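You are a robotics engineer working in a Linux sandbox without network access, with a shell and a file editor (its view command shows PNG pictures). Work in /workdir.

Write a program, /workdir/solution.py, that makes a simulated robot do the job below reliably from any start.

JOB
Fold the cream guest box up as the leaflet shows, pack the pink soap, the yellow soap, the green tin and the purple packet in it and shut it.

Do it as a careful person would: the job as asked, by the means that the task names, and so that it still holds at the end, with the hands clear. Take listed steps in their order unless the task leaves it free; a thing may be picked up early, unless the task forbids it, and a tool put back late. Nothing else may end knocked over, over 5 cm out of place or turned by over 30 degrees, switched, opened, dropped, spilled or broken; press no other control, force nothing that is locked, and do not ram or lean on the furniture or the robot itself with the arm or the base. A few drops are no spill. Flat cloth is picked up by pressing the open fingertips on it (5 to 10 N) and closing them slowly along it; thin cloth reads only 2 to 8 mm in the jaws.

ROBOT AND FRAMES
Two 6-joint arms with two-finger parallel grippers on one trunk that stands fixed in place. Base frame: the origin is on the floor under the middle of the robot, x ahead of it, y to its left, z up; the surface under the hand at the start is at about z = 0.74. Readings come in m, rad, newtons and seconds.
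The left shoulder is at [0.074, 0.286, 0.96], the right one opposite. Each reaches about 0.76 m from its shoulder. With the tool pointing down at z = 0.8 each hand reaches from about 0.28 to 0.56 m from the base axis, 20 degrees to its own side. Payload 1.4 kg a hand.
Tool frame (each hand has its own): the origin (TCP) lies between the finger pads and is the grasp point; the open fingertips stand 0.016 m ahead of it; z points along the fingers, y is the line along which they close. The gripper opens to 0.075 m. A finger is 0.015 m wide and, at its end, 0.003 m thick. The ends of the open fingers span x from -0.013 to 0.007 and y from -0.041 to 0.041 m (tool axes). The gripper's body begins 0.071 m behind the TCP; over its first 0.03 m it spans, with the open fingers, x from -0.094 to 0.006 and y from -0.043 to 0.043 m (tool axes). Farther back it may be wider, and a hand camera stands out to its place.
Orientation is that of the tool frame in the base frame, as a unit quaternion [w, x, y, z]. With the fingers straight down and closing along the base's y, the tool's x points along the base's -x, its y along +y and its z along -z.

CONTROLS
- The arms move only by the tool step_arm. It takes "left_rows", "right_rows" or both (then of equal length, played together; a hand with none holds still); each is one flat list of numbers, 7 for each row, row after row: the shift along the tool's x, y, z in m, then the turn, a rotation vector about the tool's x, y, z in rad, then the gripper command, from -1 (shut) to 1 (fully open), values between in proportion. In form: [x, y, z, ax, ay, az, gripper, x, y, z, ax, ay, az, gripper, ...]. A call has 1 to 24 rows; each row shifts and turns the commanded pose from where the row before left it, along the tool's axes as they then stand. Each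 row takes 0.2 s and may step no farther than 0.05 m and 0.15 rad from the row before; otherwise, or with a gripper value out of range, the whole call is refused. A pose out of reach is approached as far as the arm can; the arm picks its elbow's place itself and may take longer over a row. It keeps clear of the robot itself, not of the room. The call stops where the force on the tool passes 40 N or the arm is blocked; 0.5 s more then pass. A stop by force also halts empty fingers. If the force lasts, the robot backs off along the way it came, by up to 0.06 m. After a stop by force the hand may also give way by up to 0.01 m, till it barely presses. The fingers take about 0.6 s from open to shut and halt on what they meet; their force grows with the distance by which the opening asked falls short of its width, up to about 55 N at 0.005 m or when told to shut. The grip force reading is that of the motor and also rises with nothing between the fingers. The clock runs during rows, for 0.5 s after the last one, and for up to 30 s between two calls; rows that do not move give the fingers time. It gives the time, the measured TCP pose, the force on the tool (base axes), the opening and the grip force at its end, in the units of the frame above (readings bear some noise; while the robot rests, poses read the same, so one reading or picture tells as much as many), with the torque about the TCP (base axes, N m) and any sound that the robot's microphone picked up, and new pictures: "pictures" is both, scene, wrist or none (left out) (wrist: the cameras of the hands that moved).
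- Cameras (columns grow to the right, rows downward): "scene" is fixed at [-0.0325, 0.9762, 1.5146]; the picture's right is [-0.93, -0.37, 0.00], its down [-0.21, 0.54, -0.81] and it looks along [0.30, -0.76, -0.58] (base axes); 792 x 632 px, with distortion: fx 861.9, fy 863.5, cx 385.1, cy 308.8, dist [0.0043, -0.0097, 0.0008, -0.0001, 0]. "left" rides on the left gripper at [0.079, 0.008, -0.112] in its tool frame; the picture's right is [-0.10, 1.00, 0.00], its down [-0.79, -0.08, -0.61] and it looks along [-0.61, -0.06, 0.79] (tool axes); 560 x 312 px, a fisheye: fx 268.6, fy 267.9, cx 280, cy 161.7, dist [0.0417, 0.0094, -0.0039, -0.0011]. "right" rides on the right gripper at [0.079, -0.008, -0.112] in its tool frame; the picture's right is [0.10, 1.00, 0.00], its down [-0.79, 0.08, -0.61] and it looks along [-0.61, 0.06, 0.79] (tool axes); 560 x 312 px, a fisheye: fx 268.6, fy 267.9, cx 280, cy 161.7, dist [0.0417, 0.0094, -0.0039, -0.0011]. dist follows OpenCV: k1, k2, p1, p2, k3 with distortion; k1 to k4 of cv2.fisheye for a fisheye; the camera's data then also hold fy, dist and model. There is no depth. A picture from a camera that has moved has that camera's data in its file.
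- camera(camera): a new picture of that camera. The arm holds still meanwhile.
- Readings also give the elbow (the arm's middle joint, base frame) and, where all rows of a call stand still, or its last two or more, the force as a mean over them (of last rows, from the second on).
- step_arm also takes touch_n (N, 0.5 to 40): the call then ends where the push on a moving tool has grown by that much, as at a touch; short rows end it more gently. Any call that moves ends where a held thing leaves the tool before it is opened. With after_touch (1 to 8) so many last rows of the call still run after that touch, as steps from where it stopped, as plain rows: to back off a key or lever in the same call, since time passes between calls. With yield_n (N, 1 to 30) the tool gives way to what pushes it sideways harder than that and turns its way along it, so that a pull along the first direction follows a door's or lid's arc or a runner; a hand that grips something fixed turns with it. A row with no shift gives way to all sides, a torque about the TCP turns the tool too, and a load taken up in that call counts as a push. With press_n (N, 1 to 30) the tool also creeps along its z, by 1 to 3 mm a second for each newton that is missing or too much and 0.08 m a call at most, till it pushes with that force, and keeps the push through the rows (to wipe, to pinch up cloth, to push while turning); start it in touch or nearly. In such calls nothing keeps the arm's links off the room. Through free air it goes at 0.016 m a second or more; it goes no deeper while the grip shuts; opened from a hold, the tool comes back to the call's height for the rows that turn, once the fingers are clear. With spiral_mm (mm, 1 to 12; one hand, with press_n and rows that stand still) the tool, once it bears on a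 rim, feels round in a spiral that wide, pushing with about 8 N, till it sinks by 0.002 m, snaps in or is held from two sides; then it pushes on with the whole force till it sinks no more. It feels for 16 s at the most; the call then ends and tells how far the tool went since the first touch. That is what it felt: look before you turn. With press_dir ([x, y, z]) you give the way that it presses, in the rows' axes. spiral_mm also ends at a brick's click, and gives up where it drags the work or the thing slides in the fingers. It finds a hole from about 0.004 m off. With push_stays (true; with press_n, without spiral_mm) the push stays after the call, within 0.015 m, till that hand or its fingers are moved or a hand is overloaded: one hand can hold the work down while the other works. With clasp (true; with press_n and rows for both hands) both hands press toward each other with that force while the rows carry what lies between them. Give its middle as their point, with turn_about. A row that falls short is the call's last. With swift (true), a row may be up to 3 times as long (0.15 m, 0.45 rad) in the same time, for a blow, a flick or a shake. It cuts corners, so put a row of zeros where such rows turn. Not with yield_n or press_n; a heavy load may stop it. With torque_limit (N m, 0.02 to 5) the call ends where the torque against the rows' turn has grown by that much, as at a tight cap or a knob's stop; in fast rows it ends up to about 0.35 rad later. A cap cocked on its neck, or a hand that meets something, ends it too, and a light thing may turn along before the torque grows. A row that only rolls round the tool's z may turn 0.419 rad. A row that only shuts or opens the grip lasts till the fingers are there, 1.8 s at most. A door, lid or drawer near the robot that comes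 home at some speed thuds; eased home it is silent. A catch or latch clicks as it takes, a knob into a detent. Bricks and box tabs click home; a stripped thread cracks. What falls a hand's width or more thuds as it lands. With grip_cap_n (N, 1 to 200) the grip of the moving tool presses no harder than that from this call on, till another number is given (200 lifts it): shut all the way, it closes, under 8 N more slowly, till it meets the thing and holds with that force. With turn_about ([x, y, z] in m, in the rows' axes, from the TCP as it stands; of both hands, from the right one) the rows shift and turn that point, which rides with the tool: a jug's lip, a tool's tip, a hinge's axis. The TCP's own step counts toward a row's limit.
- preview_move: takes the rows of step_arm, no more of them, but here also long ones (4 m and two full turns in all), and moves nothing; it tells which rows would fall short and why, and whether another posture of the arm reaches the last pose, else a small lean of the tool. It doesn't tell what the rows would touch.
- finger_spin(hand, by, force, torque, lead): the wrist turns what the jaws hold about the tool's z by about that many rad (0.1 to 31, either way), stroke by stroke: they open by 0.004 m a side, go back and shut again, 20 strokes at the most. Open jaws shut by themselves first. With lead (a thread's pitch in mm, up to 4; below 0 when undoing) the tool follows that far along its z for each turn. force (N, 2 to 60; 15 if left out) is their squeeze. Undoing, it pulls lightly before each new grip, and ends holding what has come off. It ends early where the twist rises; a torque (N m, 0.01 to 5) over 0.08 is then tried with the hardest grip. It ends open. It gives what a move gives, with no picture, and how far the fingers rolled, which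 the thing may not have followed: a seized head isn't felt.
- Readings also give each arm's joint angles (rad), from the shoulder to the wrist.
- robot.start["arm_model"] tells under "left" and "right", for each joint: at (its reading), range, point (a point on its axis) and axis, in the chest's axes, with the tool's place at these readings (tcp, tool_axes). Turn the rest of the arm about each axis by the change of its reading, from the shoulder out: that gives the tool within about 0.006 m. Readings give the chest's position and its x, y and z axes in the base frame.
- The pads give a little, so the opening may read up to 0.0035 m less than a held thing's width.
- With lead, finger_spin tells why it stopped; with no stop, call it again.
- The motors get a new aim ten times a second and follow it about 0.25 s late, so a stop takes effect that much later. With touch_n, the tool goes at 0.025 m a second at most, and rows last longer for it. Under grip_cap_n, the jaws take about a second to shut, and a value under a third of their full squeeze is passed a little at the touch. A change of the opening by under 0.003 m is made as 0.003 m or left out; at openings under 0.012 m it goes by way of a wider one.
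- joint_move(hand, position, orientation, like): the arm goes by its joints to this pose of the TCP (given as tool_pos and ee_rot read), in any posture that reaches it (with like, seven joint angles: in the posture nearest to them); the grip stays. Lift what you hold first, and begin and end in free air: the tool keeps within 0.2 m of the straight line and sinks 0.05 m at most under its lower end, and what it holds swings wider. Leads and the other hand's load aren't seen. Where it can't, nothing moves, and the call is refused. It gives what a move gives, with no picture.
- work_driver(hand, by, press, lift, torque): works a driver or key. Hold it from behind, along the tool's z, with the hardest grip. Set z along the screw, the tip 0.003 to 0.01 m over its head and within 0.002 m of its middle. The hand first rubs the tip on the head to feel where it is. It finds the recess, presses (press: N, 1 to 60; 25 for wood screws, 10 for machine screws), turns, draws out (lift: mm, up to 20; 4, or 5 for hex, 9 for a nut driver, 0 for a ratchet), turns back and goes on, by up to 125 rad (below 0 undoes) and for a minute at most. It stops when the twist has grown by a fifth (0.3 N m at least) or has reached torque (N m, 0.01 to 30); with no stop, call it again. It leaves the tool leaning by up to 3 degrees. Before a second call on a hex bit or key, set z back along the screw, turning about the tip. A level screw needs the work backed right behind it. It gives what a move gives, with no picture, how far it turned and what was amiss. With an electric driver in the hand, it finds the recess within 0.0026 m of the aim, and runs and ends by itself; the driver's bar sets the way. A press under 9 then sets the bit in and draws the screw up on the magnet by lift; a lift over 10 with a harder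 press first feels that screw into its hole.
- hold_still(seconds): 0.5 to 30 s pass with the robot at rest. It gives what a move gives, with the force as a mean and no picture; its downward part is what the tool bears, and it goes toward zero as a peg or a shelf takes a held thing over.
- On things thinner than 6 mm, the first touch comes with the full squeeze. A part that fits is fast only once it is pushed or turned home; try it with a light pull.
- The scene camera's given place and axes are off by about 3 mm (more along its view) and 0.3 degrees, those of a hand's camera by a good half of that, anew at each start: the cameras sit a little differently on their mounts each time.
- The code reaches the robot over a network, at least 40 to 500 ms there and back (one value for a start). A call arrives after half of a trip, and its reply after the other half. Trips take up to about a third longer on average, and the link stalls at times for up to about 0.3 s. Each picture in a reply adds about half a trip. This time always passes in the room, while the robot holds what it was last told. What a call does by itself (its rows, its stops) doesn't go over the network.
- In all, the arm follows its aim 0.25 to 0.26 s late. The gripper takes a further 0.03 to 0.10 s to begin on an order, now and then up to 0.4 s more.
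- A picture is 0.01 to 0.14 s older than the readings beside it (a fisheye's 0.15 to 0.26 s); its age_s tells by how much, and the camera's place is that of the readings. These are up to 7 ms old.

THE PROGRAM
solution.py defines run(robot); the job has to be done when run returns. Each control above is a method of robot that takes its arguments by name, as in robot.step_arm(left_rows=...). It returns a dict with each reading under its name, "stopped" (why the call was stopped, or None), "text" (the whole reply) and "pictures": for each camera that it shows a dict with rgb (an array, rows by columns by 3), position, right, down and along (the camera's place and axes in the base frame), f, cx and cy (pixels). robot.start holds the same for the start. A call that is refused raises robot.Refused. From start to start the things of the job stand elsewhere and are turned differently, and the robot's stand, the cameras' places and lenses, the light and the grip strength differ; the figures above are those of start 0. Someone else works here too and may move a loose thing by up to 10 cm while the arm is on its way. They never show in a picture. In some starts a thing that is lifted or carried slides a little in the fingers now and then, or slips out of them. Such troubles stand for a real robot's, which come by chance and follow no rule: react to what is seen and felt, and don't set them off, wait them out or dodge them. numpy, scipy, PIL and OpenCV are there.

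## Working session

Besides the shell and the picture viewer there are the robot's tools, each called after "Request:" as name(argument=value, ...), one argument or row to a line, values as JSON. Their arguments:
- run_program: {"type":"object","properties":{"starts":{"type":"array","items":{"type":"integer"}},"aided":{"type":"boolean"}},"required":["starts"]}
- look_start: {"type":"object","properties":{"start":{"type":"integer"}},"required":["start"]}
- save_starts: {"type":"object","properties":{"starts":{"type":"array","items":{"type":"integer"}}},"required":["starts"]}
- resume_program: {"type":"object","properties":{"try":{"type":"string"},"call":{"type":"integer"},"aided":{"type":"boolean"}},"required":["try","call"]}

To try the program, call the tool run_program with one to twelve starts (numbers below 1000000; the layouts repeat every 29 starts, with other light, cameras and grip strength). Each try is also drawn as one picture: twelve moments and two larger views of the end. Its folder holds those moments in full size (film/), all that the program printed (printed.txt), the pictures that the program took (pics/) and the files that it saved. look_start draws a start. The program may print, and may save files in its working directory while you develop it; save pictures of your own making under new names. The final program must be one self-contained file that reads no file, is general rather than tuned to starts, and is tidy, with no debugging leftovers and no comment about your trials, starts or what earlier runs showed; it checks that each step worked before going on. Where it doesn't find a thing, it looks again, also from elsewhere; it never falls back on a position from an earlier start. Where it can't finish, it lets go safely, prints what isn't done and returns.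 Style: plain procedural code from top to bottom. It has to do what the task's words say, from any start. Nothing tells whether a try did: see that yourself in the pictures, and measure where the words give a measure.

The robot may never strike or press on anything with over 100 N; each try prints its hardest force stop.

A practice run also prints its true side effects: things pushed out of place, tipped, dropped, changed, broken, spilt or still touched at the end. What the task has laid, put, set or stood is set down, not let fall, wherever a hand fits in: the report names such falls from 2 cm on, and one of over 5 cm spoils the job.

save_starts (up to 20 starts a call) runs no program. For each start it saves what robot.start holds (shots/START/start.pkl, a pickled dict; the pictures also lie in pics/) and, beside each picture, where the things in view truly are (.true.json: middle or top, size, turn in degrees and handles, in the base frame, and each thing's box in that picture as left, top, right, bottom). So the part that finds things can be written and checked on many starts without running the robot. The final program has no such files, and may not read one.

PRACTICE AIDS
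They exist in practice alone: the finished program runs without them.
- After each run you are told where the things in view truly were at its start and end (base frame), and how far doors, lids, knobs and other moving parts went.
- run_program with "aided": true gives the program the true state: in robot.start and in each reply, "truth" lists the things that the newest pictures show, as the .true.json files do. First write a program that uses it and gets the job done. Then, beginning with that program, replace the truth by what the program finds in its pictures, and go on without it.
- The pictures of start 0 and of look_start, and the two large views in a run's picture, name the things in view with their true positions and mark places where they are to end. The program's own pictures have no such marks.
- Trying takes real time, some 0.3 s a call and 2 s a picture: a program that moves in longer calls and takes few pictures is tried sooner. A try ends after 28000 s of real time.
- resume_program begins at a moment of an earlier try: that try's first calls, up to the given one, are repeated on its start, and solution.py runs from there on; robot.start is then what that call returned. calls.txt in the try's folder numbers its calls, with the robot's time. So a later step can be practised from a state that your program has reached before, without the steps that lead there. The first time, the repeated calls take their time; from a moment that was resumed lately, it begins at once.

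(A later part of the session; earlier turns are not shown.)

View /workdir/v/a.jpg

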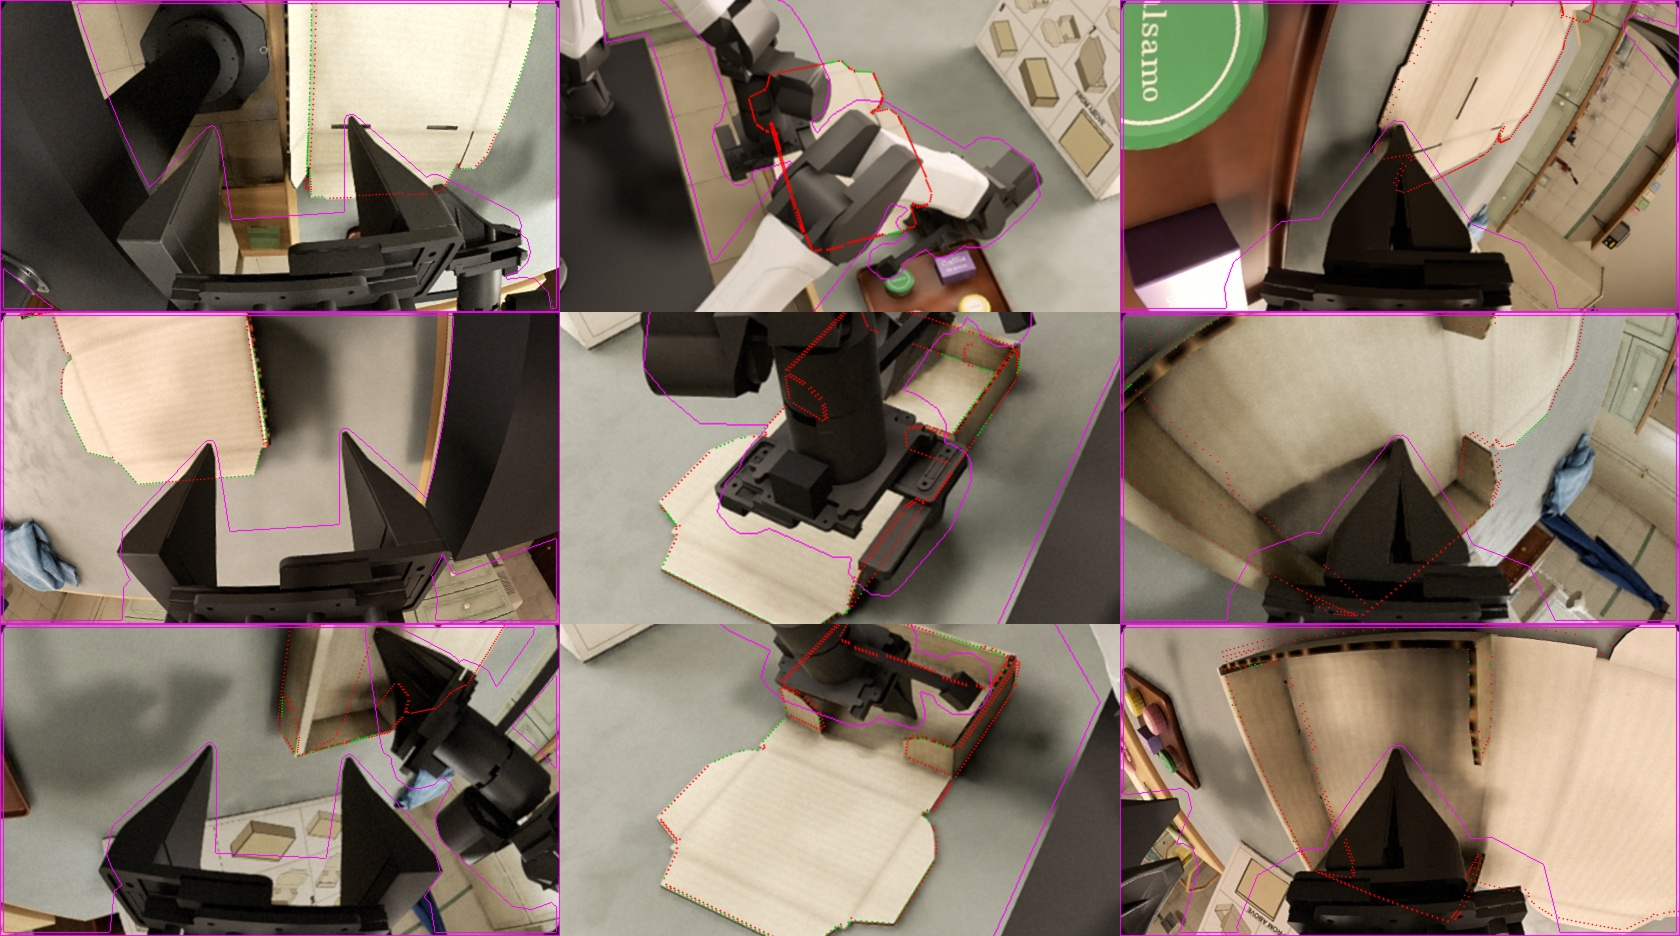

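```bash
cd /workdir; ls src dev; wc -l src/*
```

```text
dev:
ana.py
ana2.py
ana3.py
ana4.py
base.py
chk.py
dry.py
dry2.py
dry_pack.py
e1.py
e2.py
e3.py
e4.py
e5.py
e6.py
e7.py
e8.py
ed.py
fitcal.py
hook.py
kin.py
lg.sh
lib.py
load.py
mk.sh
mont.py
prim.py
reach.py
sl.py
srch.py
vis0.py
x1.py
x2.py

src:
10_arms.py
20_move.py
30_see.py
40_box.py
50_cal.py
60_flaps.py
65_place.py
70_fold.py
80_pack.py
85_shut.py
90_run.py
  149 src/10_arms.py
  253 src/20_move.py
  150 src/30_see.py
  230 src/40_box.py
  115 src/50_cal.py
  216 src/60_flaps.py
  174 src/65_place.py
  251 src/70_fold.py
  164 src/80_pack.py
   77 src/85_shut.py
   30 src/90_run.py
 1809 total
```

```bash
cd /workdir; cat src/10_arms.py src/20_move.py
```

```text
"""Fold the cream guest box from its flat blank, pack the four things in it and shut it.

Lengths are in mm, angles in degrees (joint angles in rad) and forces in N. Heights count from the
table top. The box frame has its origin in the middle of the box's base, with the front wall toward
-y. A fold reads 0 when flat and 90 when the box is shut.
"""
from types import SimpleNamespace

import cv2
import numpy as np
from scipy.ndimage import map_coordinates
from scipy.spatial.transform import Rotation

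HANDS = ('left', 'right')
OTHER = {'left': 'right', 'right': 'left'}
TABLE = np.array([0, 0, 740.0])

job = SimpleNamespace()                             # the robot and its latest reading
arms = {hand: SimpleNamespace() for hand in HANDS}  # each arm's model and what it was last told
box = SimpleNamespace()                             # the box's pose and folds, as last seen
room = SimpleNamespace()                            # the table's edge and what stands round the box


# ---------------------------------------------------------------------------------- rotations

def cos_sin(angle):
    return np.array([np.cos(np.radians(angle)), np.sin(np.radians(angle))])


def rotation(vector):
    return cv2.Rodrigues(np.array(vector, float))[0]


def rotation_vector(matrix):
    return Rotation.from_matrix(matrix).as_rotvec()


def rot_x(angle):
    return rotation([np.radians(angle), 0, 0])


def rot_y(angle):
    return rotation([0, np.radians(angle), 0])


def rot_z(angle):
    return rotation([0, 0, np.radians(angle)])


def wrapped(angle):
    return (angle + 180) % 360 - 180


def unit(vectors):
    return vectors / (np.linalg.norm(vectors, axis=-1, keepdims=True) + 1e-9)


def attitude(heading, lean=0, toward=0):
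    """Fingers down, their broad side toward heading; the hand leans over in the direction toward."""
    return rot_z(toward) @ rot_y(lean) @ rot_z(heading - toward) @ np.diag([-1.0, 1, -1])


# ---------------------------------------------------------------------------------- the arms

JOINTS = [0, 1, 3, 4, 5, 6]
MID_POSTURE = np.array([0, 0.5, 1.3, 1.0, 1.57, 0])
LINK_WEIGHT = 9.81 * np.array([1.47, 0.98, 0.47, 0.4, 0.7])
STIFFNESS = np.array([80, 80, 80, 10, 10, 10]) * 1e3    # of the motors, N mm / rad
FLEX = np.array([0, 0.74, 0.74, 5, 5, 0]) / 1e6         # between motor and link, rad / N mm
PLAY = np.array([1.5, 0.6, 0.5, 0.3, 0, 0]) / 1e3       # half the backlash
LAG = np.array([2.2, 6.5, 5, 3.5, 4, 4.5]) / 1e3        # how far friction holds a motor back


def nominal_chain(start, hand):
    model = start['arm_model'][hand]
    chest = np.array(start['chest axes']).T
    origin = 1e3 * np.array(start['chest position']) - TABLE
    return dict(at=np.array(model['at'])[JOINTS],
                limits=np.array(model['range'])[JOINTS],
                points=1e3 * np.array(model['point'])[JOINTS] @ chest.T + origin,
                axes=unit(np.array(model['axis'])[JOINTS] @ chest.T),
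                tcp=1e3 * chest @ model['tcp'] + origin,
                R=Rotation.from_matrix(chest @ np.array(model['tool_axes']).T).as_matrix())


def corrected_chain(chain, errors):
    """The chain with six joint offsets, a shift of its foot and a tilt of its foot."""
    tilt = rotation([errors[9], errors[10], 0])
    foot = chain['points'][0]
    return dict(chain, at=chain['at'] - errors[:6], axes=chain['axes'] @ tilt.T, R=tilt @ chain['R'],
                points=(chain['points'] - foot) @ tilt.T + foot + errors[6:9],
                tcp=tilt @ (chain['tcp'] - foot) + foot + errors[6:9])


def forward(chain, q):
    """The tool's place and axes, and each joint's point and axis."""
    R, shift = np.eye(3), np.zeros(3)
    points, axes = np.empty((6, 3)), np.empty((6, 3))
    for i, angle in enumerate(q - chain['at']):
        points[i] = R @ chain['points'][i] + shift
        axes[i] = R @ chain['axes'][i]
        R = R @ rotation(chain['axes'][i] * angle)
        shift = points[i] - R @ chain['points'][i]
    return R @ chain['tcp'] + shift, R @ chain['R'], points, axes


def inverse(chain, p, R, q):
    """Joint angles near q for a tool pose, and their least distance from a limit (-9: out of reach)."""
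    for _ in range(60):
        p_now, R_now, points, axes = forward(chain, q)
        error = np.r_[p - p_now, 200 * rotation_vector(R @ R_now.T)]
        if np.linalg.norm(error) < 0.02:
            break
        J = np.vstack([np.cross(axes, p_now - points).T, 200 * axes.T])
        step = np.linalg.solve(J.T @ J + 10 * np.eye(6), J.T @ error)
        q = q + step * min(1, 0.4 / np.abs(step).max())
        q[2] = max(q[2], -0.1)
    margin = np.min([q - chain['limits'][:, 0], chain['limits'][:, 1] - q])
    return q, margin if np.linalg.norm(error) < 1 else -9


def row_of_balls(start, end, radius, count):
    return np.c_[np.linspace(start, end, count), np.full(count, radius)]


def arm_parts(chain, q, gap):
    """The arm as convex groups of balls (x, y, z, radius); the fingers and the palm come first."""
    p, R, points, axes = forward(chain, q)
    sections = ((14, -3, 3), (7, -9, 4), (0, -17, 5.5), (-10, -28, 7.5), (-20, -40, 11.5), (-32, -55, 17),
                (-52, -94, 23))
    hand = [np.vstack([row_of_balls([back + t / 2, side * (gap + t) / 2, z], [6 - t / 2, side * (gap + t) / 2, z],
                                    t / 2, 5) for z, back, t in sections]) for side in (-1, 1)]
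    hand += [np.vstack([row_of_balls([-78, y, -80], [-10, y, -80], 19, 4) for y in (-25, 0, 25)]),
             row_of_balls([-44, 0, -165], [-44, 0, -110], 33, 3),
             row_of_balls([-10, 0, -112], [70, 0, -112], 7, 6),
             np.array([[82, 0, -116, 17]])]
    forearm = unit(points[3] - points[2])
    wrist = p + R @ [-44, 0, -165]
    outward = unit(points[4] - wrist)
    return [np.c_[part[:, :3] @ R.T + p, part[:, 3]] for part in hand] + [
        row_of_balls(points[3] + 35 * outward, wrist + 60 * outward, 36, 3),
        row_of_balls(points[2] + 58 * np.cross(forearm, axes[2]) + 15 * forearm, points[3], 36, 8),
        row_of_balls(0.3 * points[1] + 0.7 * points[2], points[2], 45, 2)]


def shelf_clearance(balls):
    """How far the balls keep from the shelf that carries the arms."""
    beyond = np.maximum(abs(balls[:, :3] - [40, 0, 90]) - [120, 430, 30], 0)
    return (np.linalg.norm(beyond, axis=1) - balls[:, 3]).min()


# ---------------------------------------------------------------------------------- moving

FINGERTIP = np.array([2.0, 0, 16])
NO_PUSH = (0, 0, 0)
WAIT = {}


def to(p=None, R=None, gap=None, push=None):
    """A waypoint in the box frame: fingertip, attitude, opening, force to exert. What is left out stays."""
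    values = dict(p=p, R=R, gap=gap, push=push)
    return {name: np.array(value, float) for name, value in values.items() if value is not None}


def read_pose(hand):
    w, x, y, z = job.reading[hand + '_ee_rot']
    return 1e3 * np.array(job.reading[hand + '_tool_pos']) - TABLE, Rotation.from_quat([x, y, z, w]).as_matrix()


def read_gap(hand):
    return 1e3 * job.reading[hand + '_gripper_width']


def link_angles(hand, p, R):
    """The angles of the links while the motors read this tool pose."""
    near = np.array(job.reading[hand + '_joint angles'])[JOINTS]
    return inverse(arms[hand].nominal, p, R, near)[0] + arms[hand].give


def sag(chain, q):
    """How far the arm's own weight turns each link beyond its motor."""
    _, R, points, axes = forward(chain, q)
    centres = np.array([(points[1] + points[2]) / 2, (points[2] + points[3]) / 2, points[3], points[4],
                        points[5] + 30 * R[:, 2]])
    lever = np.array([LINK_WEIGHT[max(j - 1, 0):] @ (centres[max(j - 1, 0):] - points[j]) for j in range(6)])
    return FLEX * (lever[:, 0] * axes[:, 1] - lever[:, 1] * axes[:, 0])


def set_up(robot):
    job.robot, job.reading, job.clicks = robot, robot.start, 0
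    box.pose, box.folds = np.zeros(3), dict.fromkeys(PANELS, 0.0)
    room.scene_camera, room.things, room.far_side = {}, {}, np.inf
    for hand, arm in arms.items():
        arm.nominal = arm.chain = nominal_chain(robot.start, hand)
        arm.errors, arm.give, arm.heading = np.zeros(17), np.zeros(6), np.zeros(6)
        p, R = arm.command = read_pose(hand)
        arm.give = sag(arm.nominal, link_angles(hand, p, R))
        arm.q = link_angles(hand, p, R)
        arm.gap, arm.push, arm.finger, arm.squeeze, arm.fell_short = read_gap(hand), np.zeros(3), 0, False, False
        camera = camera_of(robot.start['pictures'][hand])
        arm.mount = R.T @ (camera['p'] - p), R.T @ camera['R']


def from_box(points, pose):
    return np.asarray(points) @ rot_z(pose[2]).T + [pose[0], pose[1], 0]


def into_box(points, pose):
    return (np.asarray(points) - [pose[0], pose[1], 0]) @ rot_z(pose[2])


def guided_point(hand, gap):
    """The point that waypoints lead: between the fingertips, or the tip of finger -1 or 1."""
    return FINGERTIP + [0, arms[hand].finger * gap / 2, 0]


def tip_at(hand, q, gap):
    p, R = forward(arms[hand].chain, q)[:2]
    return into_box(p + R @ guided_point(hand, gap), box.pose), rot_z(-box.pose[2]) @ R


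def aimed_tip(hand):
    return tip_at(hand, arms[hand].q, arms[hand].gap)


def measured_tip(hand):
    return tip_at(hand, link_angles(hand, *read_pose(hand)), read_gap(hand))[0]


def posture(hand, p, R, gap, near, pose):
    """Joint angles and their margin for a waypoint, with the box at this pose."""
    R = rot_z(pose[2]) @ R
    return inverse(arms[hand].chain, from_box(p, pose) - R @ guided_point(hand, gap), R, near)


def best_posture(hand, p, R, gap, pose):
    tries = [posture(hand, p, R, gap, MID_POSTURE + [0, 0, 0, 0, 0, roll], pose) for roll in (-1.2, 1.2)]
    return max(tries, key=lambda found: found[1])


def can_hold(hand, p, R, pose):
    """Whether the arm reaches a waypoint with ease, clear of its shelf and of what stands behind the box."""
    arm = arms[hand]
    q, margin = best_posture(hand, p, R, 30, pose)
    if margin < 0.1:
        return False
    as_read, truly = (np.vstack(arm_parts(chain, q, 30)[:-1]) for chain in (arm.nominal, arm.chain))
    return (shelf_clearance(as_read) > 21 and shelf_clearance(truly) > 6
            and (truly @ [1, 0, -0.25, 1]).max() < room.far_side)


def motor_row(hand, p, R, gap, push):
    """What to tell the motors so that the soft arm reaches a waypoint and pushes as asked."""
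    arm = arms[hand]
    q, margin = posture(hand, p, R, gap, arm.q, box.pose)
    if margin < -0.2:
        raise InterruptedError('out of reach')
    arm.heading = np.clip(arm.heading + (q - arm.q) / 0.004, -1, 1)
    arm.q, arm.gap, arm.push = q, float(gap), push
    _, _, points, axes = forward(arm.chain, q)
    torque = np.cross(axes, from_box(p, box.pose) - points) @ (rot_z(box.pose[2]) @ push)
    arm.give = sag(arm.nominal, q) - FLEX * torque - PLAY * arm.heading
    motors = q - arm.give + torque / STIFFNESS + LAG * arm.heading
    aim = forward(arm.nominal, np.clip(motors, *(arm.nominal['limits'] + [0.07, -0.07]).T))
    return aim[0], aim[1], -1.0 if arm.squeeze else float(np.clip(gap / 37.5 - 1, -1, 1))


def rows_needed(start, end, speed, turn):
    change = (end['push'] - start['push']) @ start['R']
    angle = np.degrees(np.linalg.norm(rotation_vector(start['R'].T @ end['R'])))
    return int(np.ceil(max(1, np.linalg.norm(end['p'] - start['p']) / speed,
                           angle / turn + 0.6 * np.linalg.norm(change[:2]),
                           np.linalg.norm(change / [2.5, 2.5, 6]))))


def plan_rows(paths, speed, turn):
    now = {hand: to(*aimed_tip(hand), arms[hand].gap, arms[hand].push) for hand in paths}
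    rows = {hand: [] for hand in paths}
    for k in range(max(map(len, paths.values()))):
        goal = {hand: {**now[hand], **path[min(k, len(path) - 1)]} for hand, path in paths.items()}
        count = max(rows_needed(now[hand], goal[hand], speed, turn) for hand in paths)
        for hand in paths:
            start, end = now[hand], goal[hand]
            twist = rotation_vector(start['R'].T @ end['R'])
            for s in np.arange(1, count + 1) / count:
                p, gap, push = (start[name] * (1 - s) + end[name] * s for name in ('p', 'gap', 'push'))
                rows[hand].append(motor_row(hand, p, start['R'] @ rotation(twist * s), gap, push))
        now = goal
    return list(zip(*rows.values()))


def play_rows(hands, rows, options):
    """Send one call's worth of rows and return how many of them are done."""
    numbers = {hand + '_rows': [] for hand in hands}
    sources, done = [], 0
    while len(sources) < 24 and done < len(rows):
        steps = []
        for hand, (p, R, _) in zip(hands, rows[done]):
            p0, R0 = arms[hand].command
            steps.append(np.r_[R0.T @ (p - p0), rotation_vector(R0.T @ R)])
        excess = max(1, *[max(np.linalg.norm(s[:3]) / 49, np.linalg.norm(s[3:]) / 0.149) for s in steps])
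        for hand, step, row in zip(hands, np.array(steps) / excess, rows[done]):
            p0, R0 = arms[hand].command
            arms[hand].command = p0 + R0 @ step[:3], R0 @ rotation(step[3:])
            numbers[hand + '_rows'] += [*map(float, step[:3] / 1e3), *map(float, step[3:]), row[2]]
        sources.append(done)
        done += excess == 1
    job.reading = job.robot.step_arm(**numbers, **options)
    text = job.reading['text']
    job.clicks += text.count('click')
    for hand in hands:
        arms[hand].fell_short |= f'{hand} hand out of reach' in text
    if job.reading['stopped']:
        for hand in hands:
            arms[hand].command = read_pose(hand)
        if 'left the tool' not in text:
            raise InterruptedError(job.reading['stopped'])
        if 'stopped in row ' in text:
            return sources[int(text.split('stopped in row ')[1].split()[0]) - 1]
    return done


def start_afresh(hand):
    """Plan from where the hand really is."""
    arm = arms[hand]
    arm.q, arm.gap, arm.push = link_angles(hand, *read_pose(hand)), read_gap(hand), np.zeros(3)
    arm.squeeze = False


def move_together(paths, speed=36, turn=7.5, **options):
    """Lead hands through their waypoints, by speed and turn a row. A stop raises InterruptedError."""
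    try:
        rows = plan_rows(paths, speed, turn)
        while rows:
            rows = rows[play_rows(list(paths), rows, options):]
    except InterruptedError:
        for hand in paths:
            start_afresh(hand)
        raise


def move(hand, *path, **options):
    move_together({hand: path}, **options)


def rise(hand, height):
    x, y, z = aimed_tip(hand)[0]
    if z < height - 1:
        move(hand, to(push=NO_PUSH), to([x, y, height]))


def renew_command(hand):
    """After a row has fallen short, the robot's commanded pose is unknown: set it to the measured one."""
    try:
        pose, now = read_pose(hand), job.reading
        job.reading = job.robot.joint_move(hand=hand, position=list(now[hand + '_tool_pos']),
                                           orientation=list(now[hand + '_ee_rot']),
                                           like=list(now[hand + '_joint angles']))
    except job.robot.Refused:
        return
    arms[hand].command, arms[hand].fell_short = pose, False
    start_afresh(hand)


def catch_up(hand, tolerance):
    """Friction leaves the hand short of its aim: lead it on, level, till it is there."""
    goal = aimed_tip(hand)[0]
    for _ in range(3):
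        missing = (goal - measured_tip(hand)) * [1, 1, 0]
        if np.linalg.norm(missing) < tolerance:
            return
        move(hand, to(aimed_tip(hand)[0] + missing), WAIT, speed=10)


def travel(hand, p, R, gap):
    """Go straight to a waypoint in free air, rolling the wrist the way that its range allows."""
    if arms[hand].fell_short:
        renew_command(hand)
    start, q_start = aimed_tip(hand)[0], arms[hand].q
    q_end = best_posture(hand, p, R, gap, box.pose)[0]
    between = [to(start * (1 - s) + np.array(p) * s, tip_at(hand, q_start * (1 - s) + q_end * s, gap)[1], gap)
               for s in (0.25, 0.5, 0.75)]
    move(hand, *between, to(p, R, gap))


def let_go(hand):
    """Stop pushing, open a little and draw the fingers back along their length."""
    arms[hand].finger, arms[hand].squeeze = 0, False
    p, R = aimed_tip(hand)
    move(hand, to(push=NO_PUSH), to(gap=min(75, read_gap(hand) + 14)), WAIT, WAIT, to(p - 50 * R[:, 2]),
         speed=12, grip_cap_n=200)


def carefully(hand, step, *details):
    """Carry out a step; if the hand is stopped on the way, take it back so that the step can be tried again."""
    try:
        step(*details)
    except InterruptedError as reason:
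        print(f'{step.__name__} was stopped: {reason}')
        let_go(hand)
        return False
    return True
```

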